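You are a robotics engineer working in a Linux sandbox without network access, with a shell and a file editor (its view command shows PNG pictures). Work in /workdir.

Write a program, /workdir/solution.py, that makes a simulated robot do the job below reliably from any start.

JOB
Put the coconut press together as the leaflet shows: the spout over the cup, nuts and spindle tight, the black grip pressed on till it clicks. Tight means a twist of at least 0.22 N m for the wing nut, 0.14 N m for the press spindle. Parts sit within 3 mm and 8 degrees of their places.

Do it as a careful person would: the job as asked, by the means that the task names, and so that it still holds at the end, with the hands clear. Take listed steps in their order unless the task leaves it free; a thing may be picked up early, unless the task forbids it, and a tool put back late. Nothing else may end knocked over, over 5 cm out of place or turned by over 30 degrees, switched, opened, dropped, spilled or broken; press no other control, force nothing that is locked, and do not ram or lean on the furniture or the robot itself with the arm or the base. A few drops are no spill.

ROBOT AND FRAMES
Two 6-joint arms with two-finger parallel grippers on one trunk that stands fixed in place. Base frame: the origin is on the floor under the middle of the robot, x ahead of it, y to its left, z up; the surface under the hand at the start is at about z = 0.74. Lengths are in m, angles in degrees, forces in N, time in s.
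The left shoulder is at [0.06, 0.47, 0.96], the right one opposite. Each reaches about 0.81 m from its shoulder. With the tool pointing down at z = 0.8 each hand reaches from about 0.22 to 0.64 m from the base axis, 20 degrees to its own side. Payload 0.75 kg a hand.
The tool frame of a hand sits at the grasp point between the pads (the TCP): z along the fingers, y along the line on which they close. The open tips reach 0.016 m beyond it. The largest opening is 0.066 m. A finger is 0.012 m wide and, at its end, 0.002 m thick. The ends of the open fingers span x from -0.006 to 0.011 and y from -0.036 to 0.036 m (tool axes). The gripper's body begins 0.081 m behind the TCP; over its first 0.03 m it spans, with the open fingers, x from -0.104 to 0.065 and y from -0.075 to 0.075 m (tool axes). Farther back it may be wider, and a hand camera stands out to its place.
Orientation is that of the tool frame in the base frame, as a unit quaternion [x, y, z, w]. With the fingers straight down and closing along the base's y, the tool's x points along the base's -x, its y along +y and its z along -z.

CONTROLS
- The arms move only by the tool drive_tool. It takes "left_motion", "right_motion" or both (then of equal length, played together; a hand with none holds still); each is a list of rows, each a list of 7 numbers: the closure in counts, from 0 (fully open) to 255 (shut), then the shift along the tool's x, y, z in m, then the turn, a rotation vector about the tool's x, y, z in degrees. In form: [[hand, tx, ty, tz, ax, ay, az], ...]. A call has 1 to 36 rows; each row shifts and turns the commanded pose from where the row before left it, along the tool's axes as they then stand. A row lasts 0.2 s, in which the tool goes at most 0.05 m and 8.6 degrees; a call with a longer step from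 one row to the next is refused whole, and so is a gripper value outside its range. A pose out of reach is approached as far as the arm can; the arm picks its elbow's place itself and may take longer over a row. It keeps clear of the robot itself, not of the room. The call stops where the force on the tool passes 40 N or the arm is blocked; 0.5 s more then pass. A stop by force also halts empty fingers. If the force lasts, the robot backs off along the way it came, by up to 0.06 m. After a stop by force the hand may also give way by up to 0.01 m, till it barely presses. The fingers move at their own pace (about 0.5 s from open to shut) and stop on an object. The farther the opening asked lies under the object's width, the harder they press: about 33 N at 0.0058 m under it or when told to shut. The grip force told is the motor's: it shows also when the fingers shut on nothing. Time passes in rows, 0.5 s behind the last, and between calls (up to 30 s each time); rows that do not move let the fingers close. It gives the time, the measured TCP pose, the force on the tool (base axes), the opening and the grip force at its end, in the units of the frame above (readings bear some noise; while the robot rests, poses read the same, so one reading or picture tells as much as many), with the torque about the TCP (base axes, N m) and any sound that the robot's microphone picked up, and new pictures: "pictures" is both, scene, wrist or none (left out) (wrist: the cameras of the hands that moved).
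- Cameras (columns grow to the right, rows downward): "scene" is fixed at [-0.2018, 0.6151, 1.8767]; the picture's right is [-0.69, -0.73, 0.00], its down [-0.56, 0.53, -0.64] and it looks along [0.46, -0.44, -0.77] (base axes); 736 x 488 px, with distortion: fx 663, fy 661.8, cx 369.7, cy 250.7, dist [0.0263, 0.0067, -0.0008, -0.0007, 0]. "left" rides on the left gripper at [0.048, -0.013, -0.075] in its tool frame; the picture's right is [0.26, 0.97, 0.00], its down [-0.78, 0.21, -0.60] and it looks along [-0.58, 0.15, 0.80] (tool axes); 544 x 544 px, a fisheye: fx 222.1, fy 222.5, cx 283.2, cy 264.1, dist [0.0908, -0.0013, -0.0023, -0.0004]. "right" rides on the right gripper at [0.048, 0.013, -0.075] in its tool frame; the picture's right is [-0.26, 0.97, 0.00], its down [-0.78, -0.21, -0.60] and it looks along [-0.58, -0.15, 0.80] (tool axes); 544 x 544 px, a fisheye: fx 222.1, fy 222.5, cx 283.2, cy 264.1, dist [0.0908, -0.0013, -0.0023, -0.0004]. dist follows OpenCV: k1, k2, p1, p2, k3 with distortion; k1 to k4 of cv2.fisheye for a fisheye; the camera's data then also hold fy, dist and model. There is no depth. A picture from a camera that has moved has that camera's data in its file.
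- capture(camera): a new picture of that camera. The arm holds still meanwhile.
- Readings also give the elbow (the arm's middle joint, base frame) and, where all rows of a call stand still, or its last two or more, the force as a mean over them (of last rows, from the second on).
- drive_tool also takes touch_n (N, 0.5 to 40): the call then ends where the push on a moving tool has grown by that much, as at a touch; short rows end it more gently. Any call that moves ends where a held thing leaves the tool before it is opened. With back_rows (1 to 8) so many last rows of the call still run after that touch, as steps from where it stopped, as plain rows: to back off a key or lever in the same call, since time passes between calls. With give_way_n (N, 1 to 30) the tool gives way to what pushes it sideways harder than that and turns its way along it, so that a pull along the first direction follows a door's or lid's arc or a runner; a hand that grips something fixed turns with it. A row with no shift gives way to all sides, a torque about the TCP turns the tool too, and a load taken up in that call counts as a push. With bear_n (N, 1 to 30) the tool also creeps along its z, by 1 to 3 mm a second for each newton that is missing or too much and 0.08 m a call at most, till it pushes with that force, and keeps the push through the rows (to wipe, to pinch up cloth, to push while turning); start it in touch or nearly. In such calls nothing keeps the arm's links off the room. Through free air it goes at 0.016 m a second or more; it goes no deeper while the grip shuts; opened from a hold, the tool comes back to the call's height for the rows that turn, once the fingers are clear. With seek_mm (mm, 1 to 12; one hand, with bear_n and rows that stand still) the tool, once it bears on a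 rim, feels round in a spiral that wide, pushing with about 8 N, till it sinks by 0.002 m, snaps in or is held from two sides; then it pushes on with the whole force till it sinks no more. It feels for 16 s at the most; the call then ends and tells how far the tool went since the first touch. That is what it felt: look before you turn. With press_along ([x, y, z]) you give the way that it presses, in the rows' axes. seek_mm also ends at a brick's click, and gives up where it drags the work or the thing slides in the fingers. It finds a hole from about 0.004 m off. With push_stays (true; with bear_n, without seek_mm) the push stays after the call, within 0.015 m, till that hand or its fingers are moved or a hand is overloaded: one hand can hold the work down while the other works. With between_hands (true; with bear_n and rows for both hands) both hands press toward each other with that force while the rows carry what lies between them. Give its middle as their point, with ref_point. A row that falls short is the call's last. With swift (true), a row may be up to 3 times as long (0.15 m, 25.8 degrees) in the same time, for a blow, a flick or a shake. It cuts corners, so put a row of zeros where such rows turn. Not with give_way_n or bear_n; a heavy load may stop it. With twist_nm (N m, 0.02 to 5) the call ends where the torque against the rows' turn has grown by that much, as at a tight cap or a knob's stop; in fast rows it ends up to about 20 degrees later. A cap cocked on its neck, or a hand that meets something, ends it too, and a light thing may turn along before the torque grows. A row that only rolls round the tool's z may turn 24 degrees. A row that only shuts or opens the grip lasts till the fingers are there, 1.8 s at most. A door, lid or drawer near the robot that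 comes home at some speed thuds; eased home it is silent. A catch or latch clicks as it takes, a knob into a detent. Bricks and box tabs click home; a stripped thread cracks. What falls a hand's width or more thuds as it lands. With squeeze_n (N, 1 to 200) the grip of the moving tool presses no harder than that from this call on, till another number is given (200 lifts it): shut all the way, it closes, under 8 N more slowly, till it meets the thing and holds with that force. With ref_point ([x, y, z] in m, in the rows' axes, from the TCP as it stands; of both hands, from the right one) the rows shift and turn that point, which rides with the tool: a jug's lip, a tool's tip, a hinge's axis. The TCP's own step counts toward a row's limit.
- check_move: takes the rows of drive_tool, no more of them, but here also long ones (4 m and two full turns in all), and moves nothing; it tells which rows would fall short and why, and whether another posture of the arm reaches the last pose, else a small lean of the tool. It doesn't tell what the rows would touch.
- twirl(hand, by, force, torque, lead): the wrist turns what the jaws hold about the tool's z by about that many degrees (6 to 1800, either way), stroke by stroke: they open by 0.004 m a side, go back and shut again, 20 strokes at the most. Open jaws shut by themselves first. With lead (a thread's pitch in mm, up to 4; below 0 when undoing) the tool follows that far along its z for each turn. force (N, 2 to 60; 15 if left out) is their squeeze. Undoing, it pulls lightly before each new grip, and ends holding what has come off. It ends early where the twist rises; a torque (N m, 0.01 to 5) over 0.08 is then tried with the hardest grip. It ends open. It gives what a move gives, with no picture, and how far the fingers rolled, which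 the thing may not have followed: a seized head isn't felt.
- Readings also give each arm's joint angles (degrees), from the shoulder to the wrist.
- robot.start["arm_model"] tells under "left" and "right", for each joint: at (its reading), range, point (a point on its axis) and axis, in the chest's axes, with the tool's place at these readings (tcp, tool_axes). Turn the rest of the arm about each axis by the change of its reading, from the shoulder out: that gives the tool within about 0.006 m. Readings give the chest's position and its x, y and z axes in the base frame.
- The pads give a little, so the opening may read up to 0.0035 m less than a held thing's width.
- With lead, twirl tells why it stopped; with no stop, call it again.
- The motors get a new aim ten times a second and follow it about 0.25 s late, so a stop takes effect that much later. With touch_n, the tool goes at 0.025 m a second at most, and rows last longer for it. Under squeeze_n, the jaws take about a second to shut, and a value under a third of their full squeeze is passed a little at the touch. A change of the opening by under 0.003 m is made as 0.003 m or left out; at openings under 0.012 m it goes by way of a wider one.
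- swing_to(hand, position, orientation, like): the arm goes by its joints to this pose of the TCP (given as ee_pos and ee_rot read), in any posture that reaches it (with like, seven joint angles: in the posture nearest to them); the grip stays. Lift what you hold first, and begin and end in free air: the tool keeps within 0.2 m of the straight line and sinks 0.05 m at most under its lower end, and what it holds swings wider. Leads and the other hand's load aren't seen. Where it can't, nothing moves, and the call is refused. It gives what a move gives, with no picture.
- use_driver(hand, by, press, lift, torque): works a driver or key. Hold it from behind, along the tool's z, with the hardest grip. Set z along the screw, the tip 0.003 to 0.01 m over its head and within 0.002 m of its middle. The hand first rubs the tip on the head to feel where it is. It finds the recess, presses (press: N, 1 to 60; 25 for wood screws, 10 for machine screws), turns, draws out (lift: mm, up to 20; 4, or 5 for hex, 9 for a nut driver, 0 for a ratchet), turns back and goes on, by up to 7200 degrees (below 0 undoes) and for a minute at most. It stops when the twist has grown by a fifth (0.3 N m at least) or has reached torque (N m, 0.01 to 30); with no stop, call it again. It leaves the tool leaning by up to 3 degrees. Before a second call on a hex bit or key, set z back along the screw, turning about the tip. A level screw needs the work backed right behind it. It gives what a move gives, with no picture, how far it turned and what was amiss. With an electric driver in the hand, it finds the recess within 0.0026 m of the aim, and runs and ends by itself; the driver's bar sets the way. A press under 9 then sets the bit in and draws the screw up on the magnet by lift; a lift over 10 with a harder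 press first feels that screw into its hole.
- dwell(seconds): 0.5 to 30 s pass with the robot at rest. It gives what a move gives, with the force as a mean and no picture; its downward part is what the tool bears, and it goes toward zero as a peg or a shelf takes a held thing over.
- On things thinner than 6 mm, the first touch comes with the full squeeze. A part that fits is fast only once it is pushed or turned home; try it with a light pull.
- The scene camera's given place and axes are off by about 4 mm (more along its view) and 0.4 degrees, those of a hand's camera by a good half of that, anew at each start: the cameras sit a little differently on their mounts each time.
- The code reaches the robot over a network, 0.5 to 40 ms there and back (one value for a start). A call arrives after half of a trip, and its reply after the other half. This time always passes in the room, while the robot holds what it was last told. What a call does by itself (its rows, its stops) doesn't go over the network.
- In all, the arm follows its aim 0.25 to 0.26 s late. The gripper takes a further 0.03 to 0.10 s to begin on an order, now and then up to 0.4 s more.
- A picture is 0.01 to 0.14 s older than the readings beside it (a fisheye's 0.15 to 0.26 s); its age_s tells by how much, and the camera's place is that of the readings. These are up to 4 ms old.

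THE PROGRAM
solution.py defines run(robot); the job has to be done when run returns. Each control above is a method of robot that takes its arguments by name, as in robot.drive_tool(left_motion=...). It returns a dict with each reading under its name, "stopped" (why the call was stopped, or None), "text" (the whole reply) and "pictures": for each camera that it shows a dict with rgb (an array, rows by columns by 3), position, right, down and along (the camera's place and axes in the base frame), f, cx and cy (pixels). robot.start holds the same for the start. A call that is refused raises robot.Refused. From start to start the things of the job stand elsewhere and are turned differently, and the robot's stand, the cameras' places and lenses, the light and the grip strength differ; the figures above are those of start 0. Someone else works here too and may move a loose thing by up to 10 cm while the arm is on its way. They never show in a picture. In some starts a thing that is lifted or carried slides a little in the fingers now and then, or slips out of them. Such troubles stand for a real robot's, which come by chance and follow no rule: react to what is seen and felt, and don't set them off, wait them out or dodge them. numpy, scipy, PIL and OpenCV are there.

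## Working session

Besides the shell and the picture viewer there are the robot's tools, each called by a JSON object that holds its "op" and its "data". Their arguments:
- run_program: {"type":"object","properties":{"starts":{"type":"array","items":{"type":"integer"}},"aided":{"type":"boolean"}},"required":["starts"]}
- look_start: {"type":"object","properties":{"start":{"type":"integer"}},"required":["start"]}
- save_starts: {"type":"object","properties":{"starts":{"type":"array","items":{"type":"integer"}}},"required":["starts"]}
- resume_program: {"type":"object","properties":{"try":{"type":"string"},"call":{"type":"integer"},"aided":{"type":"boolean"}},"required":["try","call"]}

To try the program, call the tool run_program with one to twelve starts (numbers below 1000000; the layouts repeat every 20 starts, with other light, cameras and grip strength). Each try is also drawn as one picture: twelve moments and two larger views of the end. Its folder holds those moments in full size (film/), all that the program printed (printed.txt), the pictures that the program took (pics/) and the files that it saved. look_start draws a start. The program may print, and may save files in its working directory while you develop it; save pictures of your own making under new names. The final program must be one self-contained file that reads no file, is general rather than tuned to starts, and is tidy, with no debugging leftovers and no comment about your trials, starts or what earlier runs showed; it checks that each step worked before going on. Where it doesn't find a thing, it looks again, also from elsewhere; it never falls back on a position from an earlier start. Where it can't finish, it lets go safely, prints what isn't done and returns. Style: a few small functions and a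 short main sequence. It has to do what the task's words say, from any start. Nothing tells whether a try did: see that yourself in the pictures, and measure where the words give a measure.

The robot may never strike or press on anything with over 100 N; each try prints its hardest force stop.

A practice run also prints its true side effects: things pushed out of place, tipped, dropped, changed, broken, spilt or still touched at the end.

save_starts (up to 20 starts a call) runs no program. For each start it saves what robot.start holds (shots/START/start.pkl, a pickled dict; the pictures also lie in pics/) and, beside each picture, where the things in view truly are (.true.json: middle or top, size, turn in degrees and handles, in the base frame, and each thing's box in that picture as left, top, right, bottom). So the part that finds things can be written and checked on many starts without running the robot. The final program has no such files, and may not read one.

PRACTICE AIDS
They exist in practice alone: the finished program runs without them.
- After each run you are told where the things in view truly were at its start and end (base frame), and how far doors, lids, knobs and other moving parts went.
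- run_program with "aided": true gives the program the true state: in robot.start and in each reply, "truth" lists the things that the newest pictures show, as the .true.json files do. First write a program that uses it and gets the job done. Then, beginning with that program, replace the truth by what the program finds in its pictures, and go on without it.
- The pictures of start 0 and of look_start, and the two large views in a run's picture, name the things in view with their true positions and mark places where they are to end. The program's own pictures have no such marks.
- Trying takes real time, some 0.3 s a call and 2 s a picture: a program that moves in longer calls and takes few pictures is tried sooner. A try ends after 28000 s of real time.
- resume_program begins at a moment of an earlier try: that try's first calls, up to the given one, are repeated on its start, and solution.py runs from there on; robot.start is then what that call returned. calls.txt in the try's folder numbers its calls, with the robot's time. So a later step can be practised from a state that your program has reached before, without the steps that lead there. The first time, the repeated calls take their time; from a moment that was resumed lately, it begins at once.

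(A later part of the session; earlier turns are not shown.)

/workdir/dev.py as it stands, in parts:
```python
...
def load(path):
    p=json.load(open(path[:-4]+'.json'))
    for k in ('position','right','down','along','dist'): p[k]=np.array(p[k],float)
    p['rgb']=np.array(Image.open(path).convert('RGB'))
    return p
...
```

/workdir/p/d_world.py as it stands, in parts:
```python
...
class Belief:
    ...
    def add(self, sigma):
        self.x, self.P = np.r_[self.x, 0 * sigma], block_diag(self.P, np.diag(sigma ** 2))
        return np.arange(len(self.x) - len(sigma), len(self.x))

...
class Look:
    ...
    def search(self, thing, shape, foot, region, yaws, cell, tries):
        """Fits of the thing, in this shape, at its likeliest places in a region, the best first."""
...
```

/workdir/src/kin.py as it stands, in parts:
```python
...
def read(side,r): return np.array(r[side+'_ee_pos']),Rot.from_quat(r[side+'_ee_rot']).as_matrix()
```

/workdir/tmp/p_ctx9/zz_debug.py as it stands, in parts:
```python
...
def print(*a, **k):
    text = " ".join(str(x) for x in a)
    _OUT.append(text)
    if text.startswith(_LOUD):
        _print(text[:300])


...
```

{"op": "run_program", "data": {"starts": [80,81,82,83,84,85], "aided": true}}

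```text
start 80: the program ran to its end; ended at 1787 s after 943 calls; force stops 0; side effects: none; picture: runs/041_start80/film.png
truly, at the start (base frame, m): press frame middle [0.437, -0.037, 0.842], turned -169.0 degrees; milk cup middle [0.344, 0.246, 0.764], turned -87.0 degrees; milk strainer middle [0.349, 0.362, 0.755], turned -87.0 degrees; drip pan middle [0.516, 0.371, 0.757], turned -87.0 degrees; press basket middle [0.549, 0.249, 0.778], turned -87.0 degrees; plunger middle [0.447, 0.248, 0.762], turned -87.0 degrees; post spacer middle [0.486, -0.232, 0.763], turned -87.0 degrees; post spacer middle [0.488, -0.287, 0.763], turned -87.0 degrees; cross bar middle [0.565, -0.313, 0.75], turned -87.0 degrees; thick washer middle [0.416, -0.235, 0.757], turned -87.0 degrees; thick washer middle [0.418, -0.29, 0.757], turned -87.0 degrees; wing nut middle [0.341, -0.243, 0.754], turned -87.0 degrees; wing nut middle [0.344, -0.315, 0.754], turned -87.0 degrees; press spindle middle [0.492, -0.377, 0.776], turned -87.0 degrees; star grip middle [0.398, -0.391, 0.757], turned -87.0 degrees; fittings tray middle [0.455, -0.318, 0.755], turned -87.0 degrees
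truly, at the end (base frame, m): press frame middle [0.364, -0.046, 0.842], turned 149.0 degrees; milk cup middle [0.391, 0.0, 0.773], turned 1.0 degrees; milk strainer middle [0.39, 0.001, 0.792], turned 90.0 degrees; drip pan middle [0.354, -0.06, 0.819], turned 149.0 degrees; press basket middle [0.348, -0.072, 0.85], turned 151.0 degrees; plunger middle [0.348, -0.072, 0.882], turned 31.0 degrees; post spacer middle [0.285, -0.032, 0.895], turned -44.0 degrees; post spacer middle [0.412, -0.11, 0.895], turned -74.0 degrees; cross bar middle [0.348, -0.071, 0.922], turned 148.0 degrees; thick washer middle [0.284, -0.032, 0.931], turned 0.0 degrees; thick washer middle [0.412, -0.11, 0.931], turned -168.0 degrees; wing nut middle [0.412, -0.11, 0.944], turned -73.0 degrees; wing nut middle [0.284, -0.032, 0.944], turned -56.0 degrees; press spindle middle [0.348, -0.071, 0.934], turned -29.0 degrees; star grip middle [0.348, -0.071, 0.968], turned -32.0 degrees; fittings tray middle [0.454, -0.318, 0.755], turned -87.0 degrees
The press is put together.
calls 943 cpu 75

start 81: the program ran to its end; ended at 1829 s after 957 calls; force stops 0; side effects: none; picture: runs/041_start81/film.png
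truly, at the start (base frame, m): press frame middle [0.381, -0.081, 0.842], turned 153.0 degrees; milk cup middle [0.316, 0.187, 0.764], turned -91.0 degrees; milk strainer middle [0.329, 0.301, 0.755], turned -91.0 degrees; drip pan middle [0.496, 0.299, 0.757], turned -91.0 degrees; press basket middle [0.521, 0.175, 0.778], turned -91.0 degrees; plunger middle [0.419, 0.181, 0.762], turned -91.0 degrees; post spacer middle [0.445, -0.295, 0.763], turned -90.0 degrees; post spacer middle [0.445, -0.35, 0.763], turned -90.0 degrees; cross bar middle [0.52, -0.38, 0.75], turned -90.0 degrees; thick washer middle [0.375, -0.295, 0.757], turned -90.0 degrees; thick washer middle [0.375, -0.35, 0.757], turned -90.0 degrees; wing nut middle [0.3, -0.3, 0.754], turned -90.0 degrees; wing nut middle [0.3, -0.372, 0.754], turned -90.0 degrees; press spindle middle [0.445, -0.44, 0.776], turned -90.0 degrees; star grip middle [0.35, -0.45, 0.757], turned -90.0 degrees; fittings tray middle [0.41, -0.38, 0.755], turned -90.0 degrees
truly, at the end (base frame, m): press frame middle [0.323, -0.044, 0.842], turned 165.0 degrees; milk cup middle [0.338, 0.007, 0.773], turned -157.0 degrees; milk strainer middle [0.338, 0.006, 0.792], turned -47.0 degrees; drip pan middle [0.319, -0.061, 0.819], turned 164.0 degrees; press basket middle [0.315, -0.073, 0.85], turned 135.0 degrees; plunger middle [0.315, -0.072, 0.882], turned 44.0 degrees; post spacer middle [0.388, -0.093, 0.895], turned -45.0 degrees; cross bar middle [0.316, -0.072, 0.922], turned -15.0 degrees; thick washer middle [0.243, -0.054, 0.931], turned -165.0 degrees; thick washer middle [0.387, -0.093, 0.931], turned -165.0 degrees; wing nut middle [0.388, -0.093, 0.944], turned 109.0 degrees; wing nut middle [0.243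, -0.053, 0.944], turned -59.0 degrees; star grip middle [0.316, -0.072, 0.968], turned -45.0 degrees; fittings tray middle [0.408, -0.38, 0.755], turned -90.0 degrees; basket tray middle [0.422, 0.249, 0.748], turned -91.0 degrees
Starting over: the drip pan is not in the hand as it should be
The press is put together.
calls 957 cpu 80

start 82: the program ran to its end; ended at 1964 s after 1067 calls; force stops 0; side effects: none; picture: runs/041_start82/film.png
truly, at the start (base frame, m): press frame middle [0.495, -0.08, 0.842], turned -21.0 degrees; milk cup middle [0.352, 0.203, 0.764], turned -89.0 degrees; milk strainer middle [0.361, 0.318, 0.755], turned -89.0 degrees; drip pan middle [0.528, 0.321, 0.757], turned -89.0 degrees; press basket middle [0.557, 0.198, 0.778], turned -89.0 degrees; plunger middle [0.455, 0.201, 0.762], turned -89.0 degrees; post spacer middle [0.489, -0.272, 0.763], turned -89.0 degrees; post spacer middle [0.49, -0.327, 0.763], turned -89.0 degrees; cross bar middle [0.565, -0.356, 0.75], turned -89.0 degrees; thick washer middle [0.419, -0.273, 0.757], turned -89.0 degrees; thick washer middle [0.42, -0.328, 0.757], turned -89.0 degrees; wing nut middle [0.344, -0.28, 0.754], turned -89.0 degrees; wing nut middle [0.345, -0.352, 0.754], turned -89.0 degrees; press spindle middle [0.492, -0.417, 0.776], turned -89.0 degrees; star grip middle [0.397, -0.429, 0.757], turned -89.0 degrees; fittings tray middle [0.455, -0.358, 0.755], turned -89.0 degrees
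truly, at the end (base frame, m): press frame middle [0.351, -0.027, 0.842], turned 145.0 degrees; milk cup middle [0.382, 0.017, 0.773], turned -6.0 degrees; milk strainer middle [0.382, 0.016, 0.792], turned -111.0 degrees; drip pan middle [0.341, -0.041, 0.819], turned 145.0 degrees; press basket middle [0.334, -0.052, 0.85], turned 159.0 degrees; plunger middle [0.333, -0.053, 0.882], turned 39.0 degrees; post spacer middle [0.273, -0.008, 0.895], turned -50.0 degrees; post spacer middle [0.395, -0.094, 0.895], turned -80.0 degrees; cross bar middle [0.334, -0.051, 0.922], turned -35.0 degrees; thick washer middle [0.272, -0.009, 0.931], turned 176.0 degrees; thick washer middle [0.395, -0.094, 0.931], turned 175.0 degrees; wing nut middle [0.272, -0.008, 0.944], turned -45.0 degrees; wing nut middle [0.395, -0.094, 0.944], turned -62.0 degrees; press spindle middle [0.334, -0.051, 0.934], turned -80.0 degrees; star grip middle [0.334, -0.051, 0.968], turned -95.0 degrees; fittings tray middle [0.453, -0.358, 0.755], turned -89.0 degrees
Starting over: the wing nut is no longer where it was
The press is put together.
calls 1067 cpu 80

start 83: the program ran to its end; ended at 1785 s after 956 calls; force stops 0; side effects: none; picture: runs/041_start83/film.png
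truly, at the start (base frame, m): press frame middle [0.46, 0.016, 0.842], turned -172.0 degrees; milk cup middle [0.343, 0.263, 0.764], turned -95.0 degrees; milk strainer middle [0.364, 0.376, 0.755], turned -95.0 degrees; drip pan middle [0.531, 0.362, 0.757], turned -95.0 degrees; press basket middle [0.547, 0.236, 0.778], turned -95.0 degrees; plunger middle [0.446, 0.25, 0.762], turned -95.0 degrees; post spacer middle [0.501, -0.178, 0.763], turned -89.0 degrees; post spacer middle [0.502, -0.233, 0.763], turned -89.0 degrees; cross bar middle [0.577, -0.262, 0.75], turned -89.0 degrees; thick washer middle [0.431, -0.179, 0.757], turned -89.0 degrees; thick washer middle [0.432, -0.234, 0.757], turned -89.0 degrees; wing nut middle [0.356, -0.186, 0.754], turned -89.0 degrees; wing nut middle [0.357, -0.257, 0.754], turned -89.0 degrees; press spindle middle [0.503, -0.323, 0.776], turned -89.0 degrees; star grip middle [0.408, -0.335, 0.757], turned -89.0 degrees; fittings tray middle [0.467, -0.264, 0.755], turned -89.0 degrees
truly, at the end (base frame, m): press frame middle [0.327, -0.023, 0.842], turned 179.0 degrees; milk strainer middle [0.329, 0.028, 0.792], turned -82.0 degrees; drip pan middle [0.326, -0.041, 0.819], turned 179.0 degrees; press basket middle [0.326, -0.055, 0.85], turned 144.0 degrees; plunger middle [0.326, -0.055, 0.882], turned 23.0 degrees; post spacer middle [0.251, -0.052, 0.895], turned -46.0 degrees; post spacer middle [0.401, -0.054, 0.895], turned 29.0 degrees; cross bar middle [0.325, -0.053, 0.922], turned 178.0 degrees; thick washer middle [0.251, -0.052, 0.931], turned -151.0 degrees; thick washer middle [0.401, -0.055, 0.931], turned -151.0 degrees; wing nut middle [0.401, -0.055, 0.944], turned -138.0 degrees; wing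 nut middle [0.251, -0.052, 0.944], turned -59.0 degrees; press spindle middle [0.325, -0.053, 0.934], turned -27.0 degrees; star grip middle [0.325, -0.053, 0.968], turned -32.0 degrees; basket tray middle [0.454, 0.317, 0.748], turned -95.0 degrees; fittings tray middle [0.466, -0.265, 0.755], turned -89.0 degrees
The press is put together.
calls 956 cpu 75

start 84: the program ran to its end; ended at 1905 s after 1054 calls; force stops 0; side effects: none; picture: runs/041_start84/film.png
truly, at the start (base frame, m): press frame middle [0.506, -0.003, 0.842], turned -165.0 degrees; milk cup middle [0.335, 0.28, 0.764], turned -94.0 degrees; milk strainer middle [0.353, 0.394, 0.755], turned -94.0 degrees; drip pan middle [0.52, 0.384, 0.757], turned -94.0 degrees; press basket middle [0.539, 0.258, 0.778], turned -94.0 degrees; plunger middle [0.437, 0.27, 0.762], turned -94.0 degrees; post spacer middle [0.507, -0.187, 0.763], turned -89.0 degrees; post spacer middle [0.508, -0.242, 0.763], turned -89.0 degrees; cross bar middle [0.584, -0.27, 0.75], turned -89.0 degrees; thick washer middle [0.437, -0.188, 0.757], turned -89.0 degrees; thick washer middle [0.438, -0.243, 0.757], turned -89.0 degrees; wing nut middle [0.362, -0.195, 0.754], turned -89.0 degrees; wing nut middle [0.364, -0.267, 0.754], turned -89.0 degrees; press spindle middle [0.51, -0.332, 0.776], turned -89.0 degrees; star grip middle [0.415, -0.344, 0.757], turned -89.0 degrees; fittings tray middle [0.474, -0.273, 0.755], turned -89.0 degrees
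truly, at the end (base frame, m): press frame middle [0.351, -0.028, 0.842], turned 168.0 degrees; milk strainer middle [0.362, 0.025, 0.792], turned -90.0 degrees; drip pan middle [0.347, -0.044, 0.819], turned 167.0 degrees; press basket middle [0.344, -0.057, 0.85], turned 136.0 degrees; plunger middle [0.344, -0.056, 0.882], turned 29.0 degrees; post spacer middle [0.418, -0.072, 0.895], turned 125.0 degrees; post spacer middle [0.272, -0.041, 0.895], turned 20.0 degrees; cross bar middle [0.344, -0.056, 0.922], turned 168.0 degrees; thick washer middle [0.272, -0.04, 0.931], turned -160.0 degrees; thick washer middle [0.418, -0.072, 0.931], turned -160.0 degrees; wing nut middle [0.418, -0.073, 0.944], turned -52.0 degrees; wing nut middle [0.271, -0.041, 0.944], turned -53.0 degrees; press spindle middle [0.344, -0.056, 0.934], turned -37.0 degrees; star grip middle [0.344, -0.056, 0.968], turned -102.0 degrees; basket tray middle [0.444, 0.337, 0.748], turned -94.0 degrees; fittings tray middle [0.47, -0.279, 0.755], turned -88.0 degrees
The press is put together.
calls 1054 cpu 78

start 85: the program ran to its end; ended at 1685 s after 907 calls; force stops 0; side effects: none; picture: runs/041_start85/film.png
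truly, at the start (base frame, m): press frame middle [0.512, -0.136, 0.842], turned 60.0 degrees; milk cup middle [0.319, 0.122, 0.764], turned -90.0 degrees; milk strainer middle [0.33, 0.237, 0.755], turned -90.0 degrees; drip pan middle [0.497, 0.237, 0.757], turned -90.0 degrees; press basket middle [0.524, 0.113, 0.778], turned -90.0 degrees; plunger middle [0.422, 0.118, 0.762], turned -90.0 degrees; post spacer middle [0.492, -0.362, 0.763], turned -84.0 degrees; post spacer middle [0.497, -0.417, 0.763], turned -84.0 degrees; cross bar middle [0.575, -0.44, 0.75], turned -84.0 degrees; thick washer middle [0.422, -0.369, 0.757], turned -84.0 degrees; thick washer middle [0.427, -0.424, 0.757], turned -84.0 degrees; wing nut middle [0.348, -0.382, 0.754], turned -84.0 degrees; wing nut middle [0.355, -0.453, 0.754], turned -84.0 degrees; press spindle middle [0.506, -0.507, 0.776], turned -84.0 degrees; star grip middle [0.412, -0.526, 0.757], turned -84.0 degrees; basket tray middle [0.425, 0.186, 0.748], turned -90.0 degrees
truly, at the end (base frame, m): press frame middle [0.322, -0.061, 0.842], turned 180.0 degrees; milk cup middle [0.323, -0.008, 0.773], turned -120.0 degrees; milk strainer middle [0.323, -0.008, 0.792], turned -45.0 degrees; drip pan middle [0.322, -0.078, 0.819], turned 179.0 degrees; press basket middle [0.323, -0.091, 0.85], turned -165.0 degrees; plunger middle [0.323, -0.091, 0.882], turned -15.0 degrees; post spacer middle [0.247, -0.09, 0.895], turned -26.0 degrees; post spacer middle [0.397, -0.091, 0.895], turned -41.0 degrees; cross bar middle [0.322, -0.09, 0.922], turned 0.0 degrees; thick washer middle [0.248, -0.09, 0.931], turned -145.0 degrees; thick washer middle [0.397, -0.091, 0.931], turned -145.0 degrees; wing nut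 middle [0.247, -0.09, 0.944], turned -68.0 degrees; wing nut middle [0.397, -0.091, 0.944], turned -71.0 degrees; press spindle middle [0.322, -0.09, 0.934], turned -39.0 degrees; star grip middle [0.322, -0.09, 0.968], turned -45.0 degrees; fittings tray middle [0.463, -0.45, 0.755], turned -84.0 degrees
The press is put together.
calls 907 cpu 75
```

```bash
cd /workdir && for r in runs/041_*; do echo "== $r"; grep -n "JUMP\|RETRY\|Starting over\|thud\|crack\|stopped\| False " $r/debug.txt | grep -v "tight False\|twist\|torque\|spot\|touch\|sees spindle False\|sees basket False\|sees drip pan False" | cut -c1-170 | head -14; done; grep -n -B12 -A14 "Starting over" runs/041_start81/debug.txt | cut -c1-220
```

```text
== runs/041_start80
7:   #20 drive_tool: stopped in row 4 (right hand): the arm was blocked; the commanded pose is now the measured one 
15:   #34 drive_tool: stopped in row 5 (right hand): the arm was blocked; the commanded pose is now the measured one 
23:   #47 drive_tool: stopped in row 4 (right hand): the arm was blocked; the commanded pose is now the measured one 
31:   #60 drive_tool: stopped in row 4 (right hand): the arm was blocked; the commanded pose is now the measured one 
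46:   #88 drive_tool: stopped in row 3 (right hand): the arm was blocked; the commanded pose is now the measured one 
123:     #167 sees cup False 0.45/0.31 moved [0. 0. 0.] own [ 0.19  0.11  0.01  0.03 -0.03  0.  ] | err [-1.3 -0.6  0.2] tilt 0.1 true 0
== runs/041_start81
73:     #102 sees cup False 0.43/0.44 moved [0. 0. 0.] own [-0.06  0.1  -0.09  0.   -0.02  0.  ] | err [0.7 3.7 0.2] tilt 0.0 true 0
107:Starting over: the drip pan is not in the hand as it should be
108:   #143 drive_tool: stopped in row 12 (left hand): the force on the tool changed by as much as was asked; the commanded pose now lies on the row's line, as far along 
318:   JUMP spacer 0.49 -> 0.58 [ 0.24 -0.82 -5.9   0.69  0.27 -0.  ]
344:   #379 drive_tool: stopped in row 6 (right hand): the force on the tool changed by as much as was asked; the commanded pose now lies on the row's line, as far along 
354:   RETRY insert
== runs/041_start82
439:     #558 sees wing nut False 0.00/1.00 moved [0. 0. 0.] own [-1.26  1.95 -0.04 -0.01  0.   -0.91] | err [-51.9  16.3  -0. ] tilt 0.0 true 0
440:Starting over: the wing nut is no longer where it was
== runs/041_start83
== runs/041_start84
14:   #36 drive_tool: stopped in row 4 (right hand): the arm was blocked; the commanded pose is now the measured one 
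22:   #51 drive_tool: stopped in row 4 (right hand): the arm was blocked; the commanded pose is now the measured one 
30:   #65 drive_tool: stopped in row 4 (right hand): the arm was blocked; the commanded pose is now the measured one 
38:   #79 drive_tool: stopped in row 4 (right hand): the arm was blocked; the commanded pose is now the measured one 
46:   #93 drive_tool: stopped in row 4 (right hand): the arm was blocked; the commanded pose is now the measured one 
54:   #108 drive_tool: stopped in row 4 (right hand): the arm was blocked; the commanded pose is now the measured one 
62:   #122 drive_tool: stopped in row 4 (right hand): the arm was blocked; the commanded pose is now the measured one 
70:   #136 drive_tool: stopped in row 4 (right hand): the arm was blocked; the commanded pose is now the measured one 
452:   JUMP washer 0.71 -> 0.82 [-0.55 -0.34  0.32  6.51 -2.67  0.07]
696:     #892 sees cross bar False 0.24/0.14 moved [0. 0. 0.] own [0. 0. 0. 0. 0. 0.] | err [-6.6  2.9  1. ] tilt 0.2 true 0
== runs/041_start85
95-   left at [ 0.04 -0.32 -0.37] tilt 0.3 ('TRUE', [0.337, 0.007, 0.792], -47.0, 0, [0.78, 0.804])
96-CHECKPOINT strainer 117 t=207
97-PART drip pan
98-   grip cost 5.5 lean 20 open 26 [-17.82  29.22 109.35 -33.04  29.86  59.01] [-54.4   49.6   55.1  -26.37  82.46 107.36]
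99-     #121 sees drip pan True 0.55/0.91 moved [ 0.89  0.   -0.09] own [-0.04  0.89 -0.09 -0.01 -0.    0.74] | err [16.9  2.4 -0.1] tilt 0.0 true 0
100-     #123 sees drip pan True 0.55/0.81 moved [0.31 0.08 0.01] own [-0.13  1.19 -0.08 -0.01 -0.    0.56] | err [17.2  2.5 -0.1] tilt 0.0 true 0
101-#128 shut: frame [324.11 -40.51] 165.0 | tcp [470.81 273.42 777.64] gap 1.4 F [ 3.3 -0.2  0.1] T [ 0.02  0.07 -0.04] aim-q [-0.03 -1.13  0.2   1.55 -0.07 -1.  ] miss [ 0.62 -0.89 -0.02] [-0.08 -0.04 -0.25]
102-     #130 sees drip pan True 0.50/0.68 moved [-1.19  0.98 -1.04] own [-0.95 -1.21 -1.05 -0.6  -0.14  1.73] | err [17.2  2.1  0.6] tilt 0.9 true 1
103-     #133 sees drip pan True 0.42/0.68 moved [-0.01  0.07  0.04] own [-0.92 -1.27 -1.   -0.63 -0.21  1.57] | err [-0.2 -8.8  1.2] tilt 0.9 true 1
104-     #133 sees frame True 0.62/0.34 moved [ 1.24  0.34 -0.18] own [-4.21  0.36  0.36  0.01 -0.09 -1.9 ] | err [2.4 3.8 0.4] tilt 0.1 true 0
105-CHECKPOINT drip pan brought 134 t=242
106-     #135 sees drip pan False 0.17/0.67 moved [0. 0. 0.] own [-0.91 -1.27 -1.01 -0.63 -0.21  1.57] | err [-0.6 -8.5 10.9] tilt 0.6 true 3
107:Starting over: the drip pan is not in the hand as it should be
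108-   #143 drive_tool: stopped in row 12 (left hand): the force on the tool changed by as much as was asked; the commanded pose now lies on the row's line, as far along as the tool got 
109-     #148 sees frame True 0.64/0.92 moved [-0.03 -0.01 -0.02] own [-4.06  0.41  0.25 -0.01 -0.07 -1.95] | err [2.2 3.8 0.2] tilt 0.1 true 0
110-     spot drip pan 0 [513.54 300.11] -92 0.56 109.0 True
111-     spot drip pan 0 [513.54 300.11] -92 0.56 109.0 True
112-     spot drip pan 0 [513.54 300.11] -92 0.56 109.0 True
113-     spot drip pan 0 [513.54 300.11] -92 0.56 109.0 True
114-     spot drip pan 0 [513.54 300.11] -92 0.56 109.0 True
115-     spot drip pan 0 [513.54 300.11] -92 0.56 109.0 True
116-     spot basket 0 [524.22 177.59] 0 0.53 61.1 True
117-     spot basket 0 [485.99 284.31] 0 0.38 41.3 True
118-     spot basket 1 [369.45  95.41] -92 0.47 27.9 True
119-     spot basket 1 [369.35  95.43] 88 0.47 27.6 True
120-     spot plunger 0 [421.49 184.92] -0 0.79 50.5 True
121-     spot drip pan 0 [513.83 297.96] -92 0.57 153.9 True
```

```bash
cd /workdir && for r in runs/028_* runs/029_* runs/034_* runs/040_* runs/041_*; do echo -n "$(basename $r):$(grep -c '^PULL' $r/debug.txt)/$(grep -c 'was blocked' $r/debug.txt) "; done; echo; sed -n '1,82p' runs/041_start84/debug.txt | grep "PULL\|after pull\|relaxed\|hold lean\|EDGE" | cut -c1-190
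```

```text
028_start32:8/0 028_start33:5/0 028_start34:4/0 028_start35:7/0 028_start36:5/0 028_start37:5/0 029_start38:6/0 029_start39:9/2 029_start60:4/2 029_start63:4/1 029_start64:9/4 029_start70:4/0 034_start71:4/0 034_start72:9/1 034_start73:5/0 040_start72:9/0 040_start74:3/1 040_start75:7/0 040_start76:5/0 040_start77:5/1 040_start79:9/2 041_start80:8/5 041_start81:3/0 041_start82:8/0 041_start83:4/0 041_start84:10/8 041_start85:6/0 
EDGE 0.2260000000000001 0.34399056 0.29000000000000015
PULL [75.+30.j 80. +0.j] [-135.98  207.61  640.83]
   hold lean 33 cost 1.9
#23 relaxed: frame [433.63 -28.39] -172.7 | tcp [361.73 -62.59 871.08] gap 13.8 F [-0.3 -0.5  4.9] T [0.04 0.03 0.05] aim-q [ 0.06  0.29  0.37  0.22 -0.32  0.03]
#26 after pull: frame [432.4  -29.28] -177.0 | tcp [356.96 -59.98 967.82] gap 45.8 F [ 0.7  1.3 -1.5] T [ 0.01  0.   -0.01] aim-q [ 0.02 -0.82 -0.37  0.42  0.13 -0.37]
PULL [-75.+30.j  80. +0.j] [-135.98  207.61  640.83]
   hold lean 33 cost 1.9
#37 relaxed: frame [411.04 -32.14] 176.9 | tcp [484.52 -63.98 871.64] gap 13.8 F [-3.8 -1.8  4. ] T [-0.19  0.07 -0.02] aim-q [ 0.1   0.    0.92 -0.09 -0.75  0.21]
#40 after pull: frame [410.95 -32.34] 177.6 | tcp [487.86 -67.52 964.66] gap 45.8 F [ 1.3  1.7 -1.6] T [ 0.03 -0.06 -0.03] aim-q [ 0.61 -1.31  0.01 -0.01  0.13  0.33]
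PULL [-75.+30.j  80. +0.j] [-135.98  207.61  640.83]
   hold lean 33 cost 1.9
#52 relaxed: frame [391.42 -34.57] 171.9 | tcp [461.78 -72.1  870.6 ] gap 13.8 F [-0.3 -0.5  5.8] T [ 0.04 -0.06  0.  ] aim-q [ 0.39 -0.    1.08 -0.26 -0.32  0.31]
#55 after pull: frame [391.06 -35.68] 172.7 | tcp [459.42 -72.5  965.82] gap 45.8 F [-0.3  0.  -1.3] T [ 0.04 -0.05 -0.07] aim-q [ 0.33 -1.39  0.46 -0.06 -0.34 -0.  ]
PULL [-75.+30.j  58.-16.j] [-135.98  207.61  640.83]
   hold lean 33 cost 1.9
#66 relaxed: frame [382.3  -34.83] 170.3 | tcp [453.27 -72.55 872.62] gap 13.3 F [-2.1 -2.9  4.4] T [-0.07  0.18  0.01] aim-q [ 0.01  0.32  0.31 -0.12 -0.17 -0.  ]
#69 after pull: frame [381.68 -35.37] 171.1 | tcp [452.46 -73.21 964.58] gap 45.3 F [ 0.1 -0.4 -2.2] T [ 0.06 -0.03  0.01] aim-q [ 0.13 -1.08 -0.32 -0.24  0.1   0.31]
PULL [-75.+30.j  39.-23.j] [-135.98  207.61  640.83]
   hold lean 33 cost 1.8
#80 relaxed: frame [377.7  -34.31] 170.6 | tcp [448.6  -73.32 871.6 ] gap 13.8 F [-0.1 -0.5 -0.1] T [ 0.13 -0.08 -0.01] aim-q [-0.1   0.42  0.27  0.75  0.17 -0.7 ]
#83 after pull: frame [377.75 -34.58] 171.0 | tcp [447.31 -75.6  965.31] gap 45.5 F [ 0.5  0.1 -1.4] T [ 0.05 -0.04  0.01] aim-q [ 0.19 -0.75 -0.86  0.15  0.72 -0.1 ]
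PULL [-75.+30.j  39.-23.j] [-135.98  207.61  640.83]
   hold lean 33 cost 1.8
#94 relaxed: frame [373.84 -33.12] 170.5 | tcp [444.91 -71.72 872.51] gap 13.6 F [-1.3 -1.2  5.9] T [-0.03  0.    0.04] aim-q [-0.02  0.36  0.54  0.04  0.08 -0.16]
#97 after pull: frame [373.81 -33.22] 170.6 | tcp [443.22 -73.95 963.08] gap 45.5 F [ 1.   0.2 -2.4] T [ 0.06 -0.05 -0.02] aim-q [-0.   -0.99 -0.54  0.47  0.49 -0.52]
PULL [-75.+30.j  39.-23.j] [-135.98  207.61  640.83]
   hold lean 33 cost 1.8
#109 relaxed: frame [352.65 -19.35] 171.4 | tcp [423.75 -57.78 870.15] gap 13.8 F [-7.2  0.8  1.7] T [0.09 0.1  0.03] aim-q [-0.08  0.45  0.22  0.45 -0.15 -0.62]
#112 after pull: frame [352.72 -19.66] 171.7 | tcp [437.41 -70.12 965.55] gap 45.8 F [ 0.5  0.7 -1.5] T [0.05 0.   0.01] aim-q [ 1.77 -1.12 -0.21  1.33  0.26 -1.21]
PULL [-75.+30.j  15. -4.j] [-135.98  207.61  640.83]
   hold lean 33 cost 1.9
#123 relaxed: frame [348.07 -20.13] 170.2 | tcp [418.16 -58.64 871.62] gap 13.3 F [ 0.9 -5.5  6.6] T [ 0.02  0.03 -0.03] aim-q [ 1.99  0.31  0.55  0.9   0.19 -0.86]
#126 after pull: frame [348.   -20.32] 170.3 | tcp [400.47 -47.58 965.82] gap 45.3 F [ 0.6  0.4 -1.9] T [ 0.05 -0.02 -0.04] aim-q [-0.02 -0.92 -0.24  0.43  0.09 -0.42]
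PULL [-75.+30.j  15. -4.j] [-135.98  207.61  640.83]
   hold lean 33 cost 1.9
#137 relaxed: frame [342.06 -20.75] 168.4 | tcp [411.68 -60.97 873.46] gap 13.6 F [ 0.1 -0.6  3.7] T [-0.01 -0.13 -0.1 ] aim-q [ 0.01  0.38  0.38 -0.34  0.32 -0.13]
#140 after pull: frame [342.21 -21.27] 168.8 | tcp [409.18 -63.63 964.76] gap 45.5 F [-0.1  0.8 -2. ] T [ 0.07 -0.01 -0.01] aim-q [ 0.11 -0.79 -0.66 -0.08  0.39  0.4 ]
PULL None [-135.98  207.61  640.83]
```

```bash
cd /workdir && cat > tmp/q.py <<'E'
import pickle,numpy as np
np.set_printoptions(suppress=True,precision=1,linewidth=200)
s,L=pickle.load(open('runs/041_start84/log.pkl','rb'))
for e in L[26:66]:
    r=e['reply']; print(e['n'],len(e['kw'].get('right_motion',[])),np.array(r['right_ee_pos'])*1e3,np.array(r['right_ft_force']),np.array(r['right_joint angles'])[[0,1,3]],'%.1f'%(r['right_finger_gap']*1e3),(r['stopped'] or '')[:50])
E
python3 tmp/q.py
```

```text
27 1 [364.7 -62.7 968.4] [ 1.9  0.1 -1.4] [44.  18.  89.1] 45.8 
28 9 [515.5 -53.1 977.9] [-3.6 -3.  -1.4] [35.2 39.5 52. ] 45.8 
29 1 [515.6 -53.1 977.9] [-4.1 -3.3 -0.6] [35.2 39.5 52. ] 45.8 
30 11 [517.4 -58.8 874.2] [0.7 1.3 1.1] [34.8 43.3 65.2] 45.8 
31 3 [516.5 -58.3 873.2] [-0.8 -1.2  4.8] [34.8 43.4 65.5] 13.8 
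32 5 [516.3 -58.  873.4] [9.7 0.3 7.3] [34.9 43.2 65.8] 13.8 
33 4 [508.8 -68.2 873.2] [16.5  3.5  3.8] [34.9 39.7 72.3] 13.8 
34 5 [504.4 -71.5 873.3] [19.3  1.   4.8] [35.2 38.4 74.6] 13.8 
35 5 [499.4 -71.1 873.3] [ 9.8 -8.3  8.5] [35.5 37.8 75.8] 13.8 
36 5 [491.9 -68.8 872.1] [-4.3 -1.3 -2. ] [36.2 37.  77.3] 13.8 stopped in row 4 (right hand): the arm was blocked
37 5 [492.  -68.6 872. ] [-3.8 -1.8  4. ] [36.2 37.1 77.2] 13.8 
38 1 [494.7 -71.9 871.6] [-2.2 -1.7  0.7] [35.8 37.1 77.2] 45.8 
39 9 [495.3 -72.2 964.6] [ 1.  -0.8 -2.3] [35.8 31.6 68.2] 45.8 
40 1 [495.3 -72.1 965. ] [ 1.3  1.7 -1.6] [35.8 31.6 68.2] 45.8 
41 1 [495.4 -72.  965.5] [ 0.4  0.6 -1.7] [35.8 31.5 68.1] 45.8 
42 5 [491.9 -65.8 980.5] [-3.8 -1.8 -0.8] [35.1 33.6 62. ] 45.8 
43 1 [491.9 -65.8 980.6] [-2.8 -1.8 -0.6] [35.1 33.6 62. ] 45.8 
44 11 [492.7 -64.8 874.7] [ 0.4 -0.2  1.8] [35.  39.9 71.6] 45.8 
45 4 [492.9 -68.  871.5] [0.7 0.4 1.1] [34.7 39.9 72.1] 45.8 
46 3 [492.2 -68.2 871. ] [-3.3 -1.4  3.9] [34.8 39.9 72.1] 13.8 
47 5 [492.  -67.9 871.2] [10.4 -0.7  7.4] [34.8 39.8 72.5] 13.8 
48 4 [485.2 -74.7 871.4] [17.2  2.8  3.8] [35.1 37.1 77.4] 13.8 
49 4 [480.5 -76.9 871.4] [19.9  2.2  2.7] [35.4 35.8 79.6] 13.8 
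50 5 [472.9 -76.8 871.2] [17.3 -3.8  3.5] [35.9 34.8 81.4] 13.8 
51 4 [468.9 -76.5 870.9] [-0.2 -0.4 -1.9] [36.4 33.9 83.2] 13.8 stopped in row 4 (right hand): the arm was blocked
52 5 [469.1 -76.5 870.8] [-0.3 -0.5  5.8] [36.4 33.9 83.3] 13.8 
53 1 [467.9 -77.5 869.3] [0.6 0.6 0.2] [36.4 33.9 83.5] 45.8 
54 9 [466.7 -77.4 964.7] [ 0.4 -0.2 -1.8] [36.6 27.6 74.7] 45.8 
55 1 [466.8 -77.  966.3] [-0.3  0.  -1.3] [36.6 27.6 74.4] 45.8 
56 1 [466.9 -76.9 966.7] [ 0.5 -0.1 -1.7] [36.6 27.5 74.4] 45.8 
57 9 [467.8 -75.4 978.3] [4.5 3.7 0.3] [40.1 22.7 80.6] 45.8 
58 1 [467.8 -75.4 978.4] [2.8 3.1 0.3] [40.1 22.7 80.6] 45.8 
59 11 [469.5 -74.5 878.4] [0.4 0.4 0.7] [40.1 30.  88.9] 45.8 
60 4 [470.2 -74.6 874.4] [-1.  -1.2  0.9] [40.  30.5 89. ] 45.8 
61 3 [470.6 -74.5 874.4] [-2.4 -1.3  4.2] [40.1 30.5 89. ] 13.6 
62 5 [470.6 -73.8 874.7] [ 7.5 -2.9  7.6] [40.2 30.5 89. ] 13.3 
63 4 [467.2 -75.8 875. ] [18.7  2.8  2.2] [40.6 29.5 90.9] 13.3 
64 4 [462.4 -76.4 874.7] [19.4 -1.8  2.1] [41.  29.1 91.4] 13.3 
65 4 [460.  -76.2 874.6] [ 0.  -0.1 -4.4] [41.3 28.8 91.9] 13.6 stopped in row 4 (right hand): the arm was blocked
66 5 [460.1 -76.2 874.4] [-2.1 -2.9  4.4] [41.4 28.8 91.9] 13.3 
```

```bash
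cd /workdir && cat > tmp/pulls.py <<'E'
import re,glob,pickle,numpy as np
rows=[]
for f in sorted(glob.glob('runs/02[89]_*/debug.txt')+glob.glob('runs/034_*/debug.txt')+glob.glob('runs/04[01]_*/debug.txt')):
    run=f.split('/')[1]; s,L=pickle.load(open(f'runs/{run}/log.pkl','rb'))
    sh=complex(*(np.add(s['chest position'],s['arm_model']['right']['point'][1])[:2]))
    txt=open(f).read().split('CHECKPOINT')[0]; out=[]
    for blk in txt.split('PULL ')[1:]:
        m=re.match(r'\[\s*([-+\d.]+)\s*([-+][\d.]+)j\s+([-+\d.]+)\s*([-+][\d.]+)j\s*\]',blk)
        if not m: continue
        a=list(map(float,m.groups())); post,step=complex(a[0],a[1])/1e3,complex(a[2],a[3])/1e3
        fr=lambda tag:re.search(tag+r': frame \[\s*([-\d.]+)\s+([-\d.]+)\s*\] ([-\d.]+)',blk)
        h,e=fr('holds'),fr('after pull')
        if not(h and e): continue
        p0,y0=complex(float(h[1]),float(h[2]))/1e3,np.radians(float(h[3])); p1,y1=complex(float(e[1]),float(e[2]))/1e3,np.radians(float(e[3]))
        moved=(p1+np.exp(1j*y1)*post-p0-np.exp(1j*y0)*post)*np.exp(-1j*y0)
        spin=(np.conj(post)*step).imag/(0.088**2+abs(post)**2); d=step-1j*spin*post
        F=np.exp(1j*y0)*d/np.hypot(abs(d),0.088*spin); lever=p0+np.exp(1j*y0)*post-sh
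        eff=abs((np.conj(lever)*F).imag)*abs(lever)
        out.append('%.2f:%d/%d%s'%(eff,(moved*np.conj(step)).real/abs(step)*1e3,abs(step)*1e3,'B' if 'blocked' in blk else ''))
    print(run[4:],' '.join(out))
E
(ulimit -v 3300000; python3 tmp/pulls.py)
```

```text
start32 0.27:81/80 0.24:82/79 0.13:86/80 0.18:81/79 0.07:84/79 0.15:60/60 0.15:64/60
start33 0.34:82/80 0.34:78/79 0.21:78/80 0.13:15/15
start34 0.25:81/79 0.23:23/30 0.14:27/29
start35 0.31:74/79 0.29:85/79 0.25:79/79 0.09:75/80 0.21:80/80 0.06:29/30
start36 0.30:75/79 0.29:85/79 0.15:95/79 0.25:60/60
start37 0.12:75/79 0.20:72/79 0.14:27/30 0.06:15/15
start38 0.28:84/79 0.16:78/79 0.07:78/80 0.02:46/44 0.02:32/30
start39 0.13:71/79 0.12:69/79B 0.14:76/79 0.09:78/79 0.12:87/79 0.22:77/79 0.08:79/80 0.24:33/30B
start60 0.19:6/59B 0.18:11/79B 0.19:84/79
start63 0.17:84/80 0.14:43/45 0.20:22/30B
start64 0.12:85/80 0.32:11/79B 0.32:19/60B 0.31:9/44B 0.30:18/44B 0.30:30/15 0.14:28/29 0.20:20/16
start70 0.24:73/80 0.06:82/79 0.05:28/30
start71 0.28:81/79 0.22:78/79 0.27:35/30
start72 0.28:73/79 0.09:81/79 0.26:82/80 0.08:83/79 0.05:81/79 0.07:73/80 0.14:28/29 0.26:9/30B
start73 0.34:82/80 0.34:80/79 0.21:76/80 0.08:26/30
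start72 0.28:76/79 0.25:78/79 0.13:86/79 0.23:83/80 0.07:76/79 0.01:58/60 0.19:69/60 0.16:28/15
start74 0.25:80/79 0.15:43/45B
start75 0.31:70/79 0.30:81/79 0.30:84/80 0.10:82/79 0.08:78/79 0.17:29/30
start76 0.30:77/79 0.29:82/79 0.11:87/80 0.10:83/79
start77 0.13:80/79 0.15:80/80 0.29:49/29 0.29:10/15B
start79 0.13:64/79B 0.04:72/80 0.03:76/79 0.10:86/79 0.09:74/79 0.13:92/79 0.26:53/45 0.25:10/30B
start80 0.19:6/59B 0.18:32/79B 0.19:28/79B 0.20:18/60B 0.20:56/45 0.24:15/45B 0.22:29/16
start81 0.18:59/60 0.19:51/44
start82 0.33:80/80 0.31:76/79 0.29:85/80 0.16:87/79 0.28:82/80 0.11:85/79 0.26:56/60
start83 0.17:80/80 0.17:61/60 0.08:13/15
start84 0.12:78/80 0.28:24/80B 0.28:22/80B 0.30:8/60B 0.30:3/45B 0.30:3/45B 0.30:25/45B 0.29:4/15B 0.28:4/15B
start85 0.31:84/80 0.25:80/80 0.16:84/80 0.11:46/44 0.16:77/79
```

```bash
cd /workdir && sed -n '1,42p' runs/029_start60/debug.txt | grep -v sees | cut -c1-215; sed -n '1,30p' runs/029_start64/debug.txt | grep -v sees | cut -c1-215 | tail -16
```

```text
EDGE 0.2220000000000001 0.4236169 0.2580000000000001
PULL [75.+30.j 42.-42.j] [-180.68  174.9   612.57]
   hold lean 33 cost 1.9
#15 holds: frame [427.78 -36.67] -169.5 | tcp [360.9  -76.38 872.34] gap 13.6 F [-0.7 -2.3  6.6] T [-0.05  0.11  0.01] aim-q [ 0.06  0.53  0.22  0.57 -0.51 -0.72] miss [-0.26  0.57  0.18] [-0.05 -0.03  0.39]
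#16   at 0/31: frame [427.78 -36.67] -169.5 | tcp [360.87 -75.65 872.61] gap 13.6 F [ 2.9 -8.1  7.6] T [-0.19  0.13 -0.08] aim-q [ 3.52  0.52  0.45  1.73 -0.15 -1.51] miss [-0.03  0.72  0.26] [ 0.18 -0.03 -0.04]
#17   at 0/31: frame [427.78 -36.67] -169.5 | tcp [360.58 -75.26 872.88] gap 13.6 F [12.3 -3.7  2.7] T [ 0.   -0.02  0.12] aim-q [ 5.22 -0.05  0.68  2.57 -0.04 -0.68] miss [-0.32  1.11  0.53] [ 3.78 -0.17  3.71]
#18   at 2/31: frame [427.78 -36.67] -169.5 | tcp [358.45 -73.45 872.71] gap 13.8 F [ 12.9 -10.5  11.3] T [-0.15 -0.25  0.06] aim-q [6.69 0.86 0.47 2.14 0.25 0.05] miss [0.75 0.66 0.36] [ 2.56 -0.17  4.09]
   #19 drive_tool: stopped in row 4 (right hand): the arm was blocked; the commanded pose is now the measured one 
#20 relaxed: frame [423.85 -35.18] -171.5 | tcp [355.53 -72.51 871.71] gap 13.6 F [-2.2 -3.5  1.7] T [-0.06 -0.03 -0.05] aim-q [ 0.26  0.52  0.25 -1.07 -0.55  1.27]
#23 after pull: frame [423.49 -35.5 ] -171.6 | tcp [356.6  -73.4  967.47] gap 45.5 F [ 0.1  0.4 -2.2] T [ 0.1  -0.02  0.02] aim-q [ 0.28 -0.83 -0.47 -0.65  0.25  0.79]
PULL [75.+30.j 69.-40.j] [-180.68  174.9   612.57]
   hold lean 33 cost 1.9
#29 holds: frame [423.37 -35.22] -171.4 | tcp [354.58 -72.84 871.51] gap 13.6 F [-0.2 -1.4  4.2] T [0.06 0.15 0.09] aim-q [-0.12  0.31  0.41  0.19 -0.07 -0.18] miss [-0.37  0.16 -0.71] [ 0.26 -0.02  0.16]
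#30   at 0/41: frame [423.37 -35.22] -171.4 | tcp [354.22 -72.42 871.57] gap 13.6 F [ 9.  -0.8  6.7] T [-0.09  0.09  0.11] aim-q [ 3.44  0.39  0.81 -0.55  0.62  1.23] miss [-0.35  0.42  0.06] [-0.24 -0.26 -0.28]
#31   at 2/41: frame [423.37 -35.22] -171.4 | tcp [350.31 -72.64 871.45] gap 13.8 F [15.5  1.1  2.2] T [0.03 0.09 0.1 ] aim-q [ 5.02 -0.34  1.21 -1.34  0.53  2.82] miss [-0.61 -1.28 -0.06] [ 2.27 -0.11  2.95]
#32   at 6/41: frame [423.37 -35.22] -171.4 | tcp [342.98 -72.14 871.64] gap 13.8 F [12.8 -4.3  5. ] T [-0.09 -0.06 -0.01] aim-q [ 5.93 -0.03  0.9   0.37  0.34  0.73] miss [-0.72 -3.93  0.13] [2.05 0.39 2.95]
   #33 drive_tool: stopped in row 5 (right hand): the arm was blocked; the commanded pose is now the measured one 
#34 relaxed: frame [413.33 -37.53] -173.1 | tcp [343.31 -72.97 871.03] gap 13.8 F [-2.5 -2.5  6.4] T [0.06 0.05 0.  ] aim-q [-0.12  0.31  0.3   0.03  0.22 -0.22]
#37 after pull: frame [413.87 -38.68] -175.4 | tcp [340.67 -73.53 969.24] gap 45.8 F [ 0.2 -0.1 -2.6] T [ 0.08 -0.05 -0.04] aim-q [ 0.12 -0.77 -0.37 -0.98  0.26  1.39]
PULL [75.+30.j 69.-40.j] [-180.68  174.9   612.57]
   hold lean 33 cost 1.9
#43 holds: frame [413.84 -38.79] -175.4 | tcp [342.82 -70.87 871.52] gap 13.6 F [-0.6 -0.5  3.5] T [-0.01 -0.01  0.06] aim-q [-0.19  0.22  0.67 -0.01 -0.19  0.07] miss [-0.11  0.81 -0.69] [-0.08  0.15 -0.01]
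#44   at 0/41: frame [413.84 -38.79] -175.4 | tcp [342.45 -70.41 871.69] gap 13.8 F [ 7.6 -2.1  5.6] T [ 0.07 -0.06  0.03] aim-q [ 3.2   0.3   0.98  0.72  0.39 -0.09] miss [-0.37  0.46  0.17] [ 0.1  -0.07 -0.26]
#45   at 2/41: frame [413.84 -38.79] -175.4 | tcp [338.84 -70.62 871.44] gap 13.6 F [14.3  0.5  1.7] T [ 0.05 -0.05  0.1 ] aim-q [ 4.79 -0.23  1.    0.15  0.67  1.33] miss [-0.44 -1.48 -0.08] [ 2.4  -0.22  2.94]
#46   at 5/41: frame [413.84 -38.79] -175.4 | tcp [333.01 -68.4  871.68] gap 13.6 F [11.4 -8.   4.5] T [-0.01  0.02  0.05] aim-q [5.9  0.26 0.31 0.74 0.67 0.66] miss [-1.04 -1.95  0.16] [2.14 0.21 3.18]
#47   at 7/41: frame [413.84 -38.79] -175.4 | tcp [329.68 -65.19 871.02] gap 13.6 F [ 10.7 -14.3   9.6] T [-0.16  0.01  0.08] aim-q [7.3  0.94 0.33 0.28 0.25 1.75] miss [-0.92 -0.62 -0.5 ] [2.26 0.22 3.09]
#48   at 24/41: frame [413.84 -38.79] -175.4 | tcp [302.43 -47.81 870.01] gap 13.8 F [ 9.3 -8.4  7. ] T [-0.25 -0.06 -0.04] aim-q [ 5.24  0.17  0.59  0.64 -0.04  0.66] miss [-0.33 -1.62 -1.51] [-3.46  0.37 -4.85]
#49   at 24/41: frame [413.84 -38.79] -175.4 | tcp [303.95 -45.89 869.17] gap 13.1 F [ 10.7 -14.3   8.3] T [-0.06 -0.12  0.12] aim-q [ 6.93  0.86  0.01  1.84 -0.03  0.44] miss [ 1.19  0.3  -2.35] [3.69 0.3  3.9 ]
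#50   at 40/41: frame [413.84 -38.79] -175.4 | tcp [272.73 -29.03 869.73] gap 10.3 F [ 9.5 -6.1 -1.3] T [-0.07 -0.06  0.05] aim-q [ 4.6  -0.43 -0.06  2.05 -0.67 -0.84] miss [-6.64 -3.79 -1.79] [-3.13  0.51 -4.36]
#51 relaxed: frame [350.64 -25.14] 165.7 | tcp [272.68 -29.71 869.39] gap 10.3 F [-1.8  0.6  1.1] T [0.06 0.08 0.06] aim-q [-0.03  0.33  0.4  -0.49  0.2   1.09]
#54 after pull: frame [347.01 -31.7 ] 161.7 | tcp [272.42 -30.06 965.78] gap 45.3 F [ 0.9  0.5 -1.8] T [ 0.11 -0.04  0.03] aim-q [-0.32 -0.88 -0.5   0.63  0.25 -0.23]
PULL None [-180.68  174.9   612.57]
CHECKPOINT drawn 54 t=91
     spot drip pan [525.36 366.26] 0.51 True
#20   at 25/41: frame [500.8   -0.81] -164.9 | tcp [388.29 -62.4  870.17] gap 13.6 F [16.8  2.1  3.5] T [ 0.02 -0.1   0.04] aim-q [ 4.91 -0.06  1.34  0.27  1.07  0.77] miss [ 1.74 -5.97  0.07] [0.7  0.04 1.13]
#21   at 31/41: frame [500.8   -0.81] -164.9 | tcp [375.   -62.97 870.21] gap 13.6 F [16.2  0.9  4.3] T [-0.11 -0.1   0.1 ] aim-q [5.54 0.02 1.35 0.68 0.85 0.58] miss [ 0.25 -4.83  0.1 ] [0.49 0.27 0.79]
#22   at 40/41: frame [500.8   -0.81] -164.9 | tcp [356.44 -59.87 869.86] gap 13.6 F [13.8 -1.6  6.6] T [-0.12 -0.05  0.03] aim-q [5.33 0.1  1.25 0.92 0.59 0.09] miss [-0.56  0.28 -0.24] [-0.48  0.22 -0.06]
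#23 relaxed: frame [429.56 -27.65] -174.1 | tcp [356.54 -60.39 869.63] gap 13.6 F [ 0.2 -0.1  2.8] T [-0.09  0.1   0.04] aim-q [ 0.01  0.15  0.1   0.29 -0.02 -0.11]
#26 after pull: frame [426.29 -30.14] 175.7 | tcp [348.89 -51.68 967.94] gap 45.8 F [ 1.1  0.8 -2.1] T [ 0.05 -0.02 -0.01] aim-q [ 0.18 -1.26 -0.08 -0.05 -0.13  0.16]
PULL [-75.+30.j  77.-21.j] [-136.16  207.61  644.83]
   hold lean 33 cost 1.9
#31 holds: frame [426.43 -30.7 ] 175.6 | tcp [499.52 -63.42 873.26] gap 13.6 F [ 0.4 -0.2  1. ] T [ 0.03 -0.16 -0.1 ] aim-q [ 0.15  0.32  0.28  0.12 -0.2  -0.06] miss [-0.75 -0.07  1.06] [ 0.16 -0.11  0.11]
#32   at 0/41: frame [426.43 -30.7 ] 175.6 | tcp [499.51 -62.92 873.47] gap 13.6 F [ 9.9 -2.4  5.4] T [-0.1  -0.1  -0.06] aim-q [ 3.9   0.43  1.08  0.59  0.44 -0.09] miss [-0.01  0.51  0.21] [-0.07 -0.08  0.12]
#33   at 2/41: frame [426.43 -30.7 ] 175.6 | tcp [494.67 -64.91 873.57] gap 13.6 F [19.7  3.4  2.2] T [ 0.03 -0.09  0.04] aim-q [ 5.05 -0.28  1.34  0.53  1.31  0.51] miss [-1.09 -2.82  0.31] [ 1.43 -0.61  0.73]
#34   at 4/41: frame [426.43 -30.7 ] 175.6 | tcp [489.46 -65.95 873.39] gap 13.6 F [19.6  0.1  3.1] T [ 0.06 -0.13  0.  ] aim-q [ 6.27 -0.25  1.32  0.66  1.49  0.7 ] miss [-2.54 -5.2   0.13] [0.97 0.05 1.11]
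   #35 drive_tool: stopped in row 4 (right hand): the arm was blocked; the commanded pose is now the measured one 
#36 relaxed: frame [414.99 -30.19] 172.7 | tcp [486.18 -66.54 872.97] gap 13.6 F [-0.9 -1.6  2.8] T [-0.06  0.07  0.04] aim-q [ 0.16  0.3   0.3   0.11 -0.2  -0.05]
#39 after pull: frame [414.21 -31.07] 173.5 | tcp [485.07 -64.9  964.94] gap 45.5 F [ 0.1  0.3 -1. ] T [ 0.05 -0.04 -0.02] aim-q [ 0.09 -1.28  0.09 -0.01 -0.23  0.02]
PULL [-75.+30.j  58.-16.j] [-136.16  207.61  644.83]
   hold lean 33 cost 1.9
```

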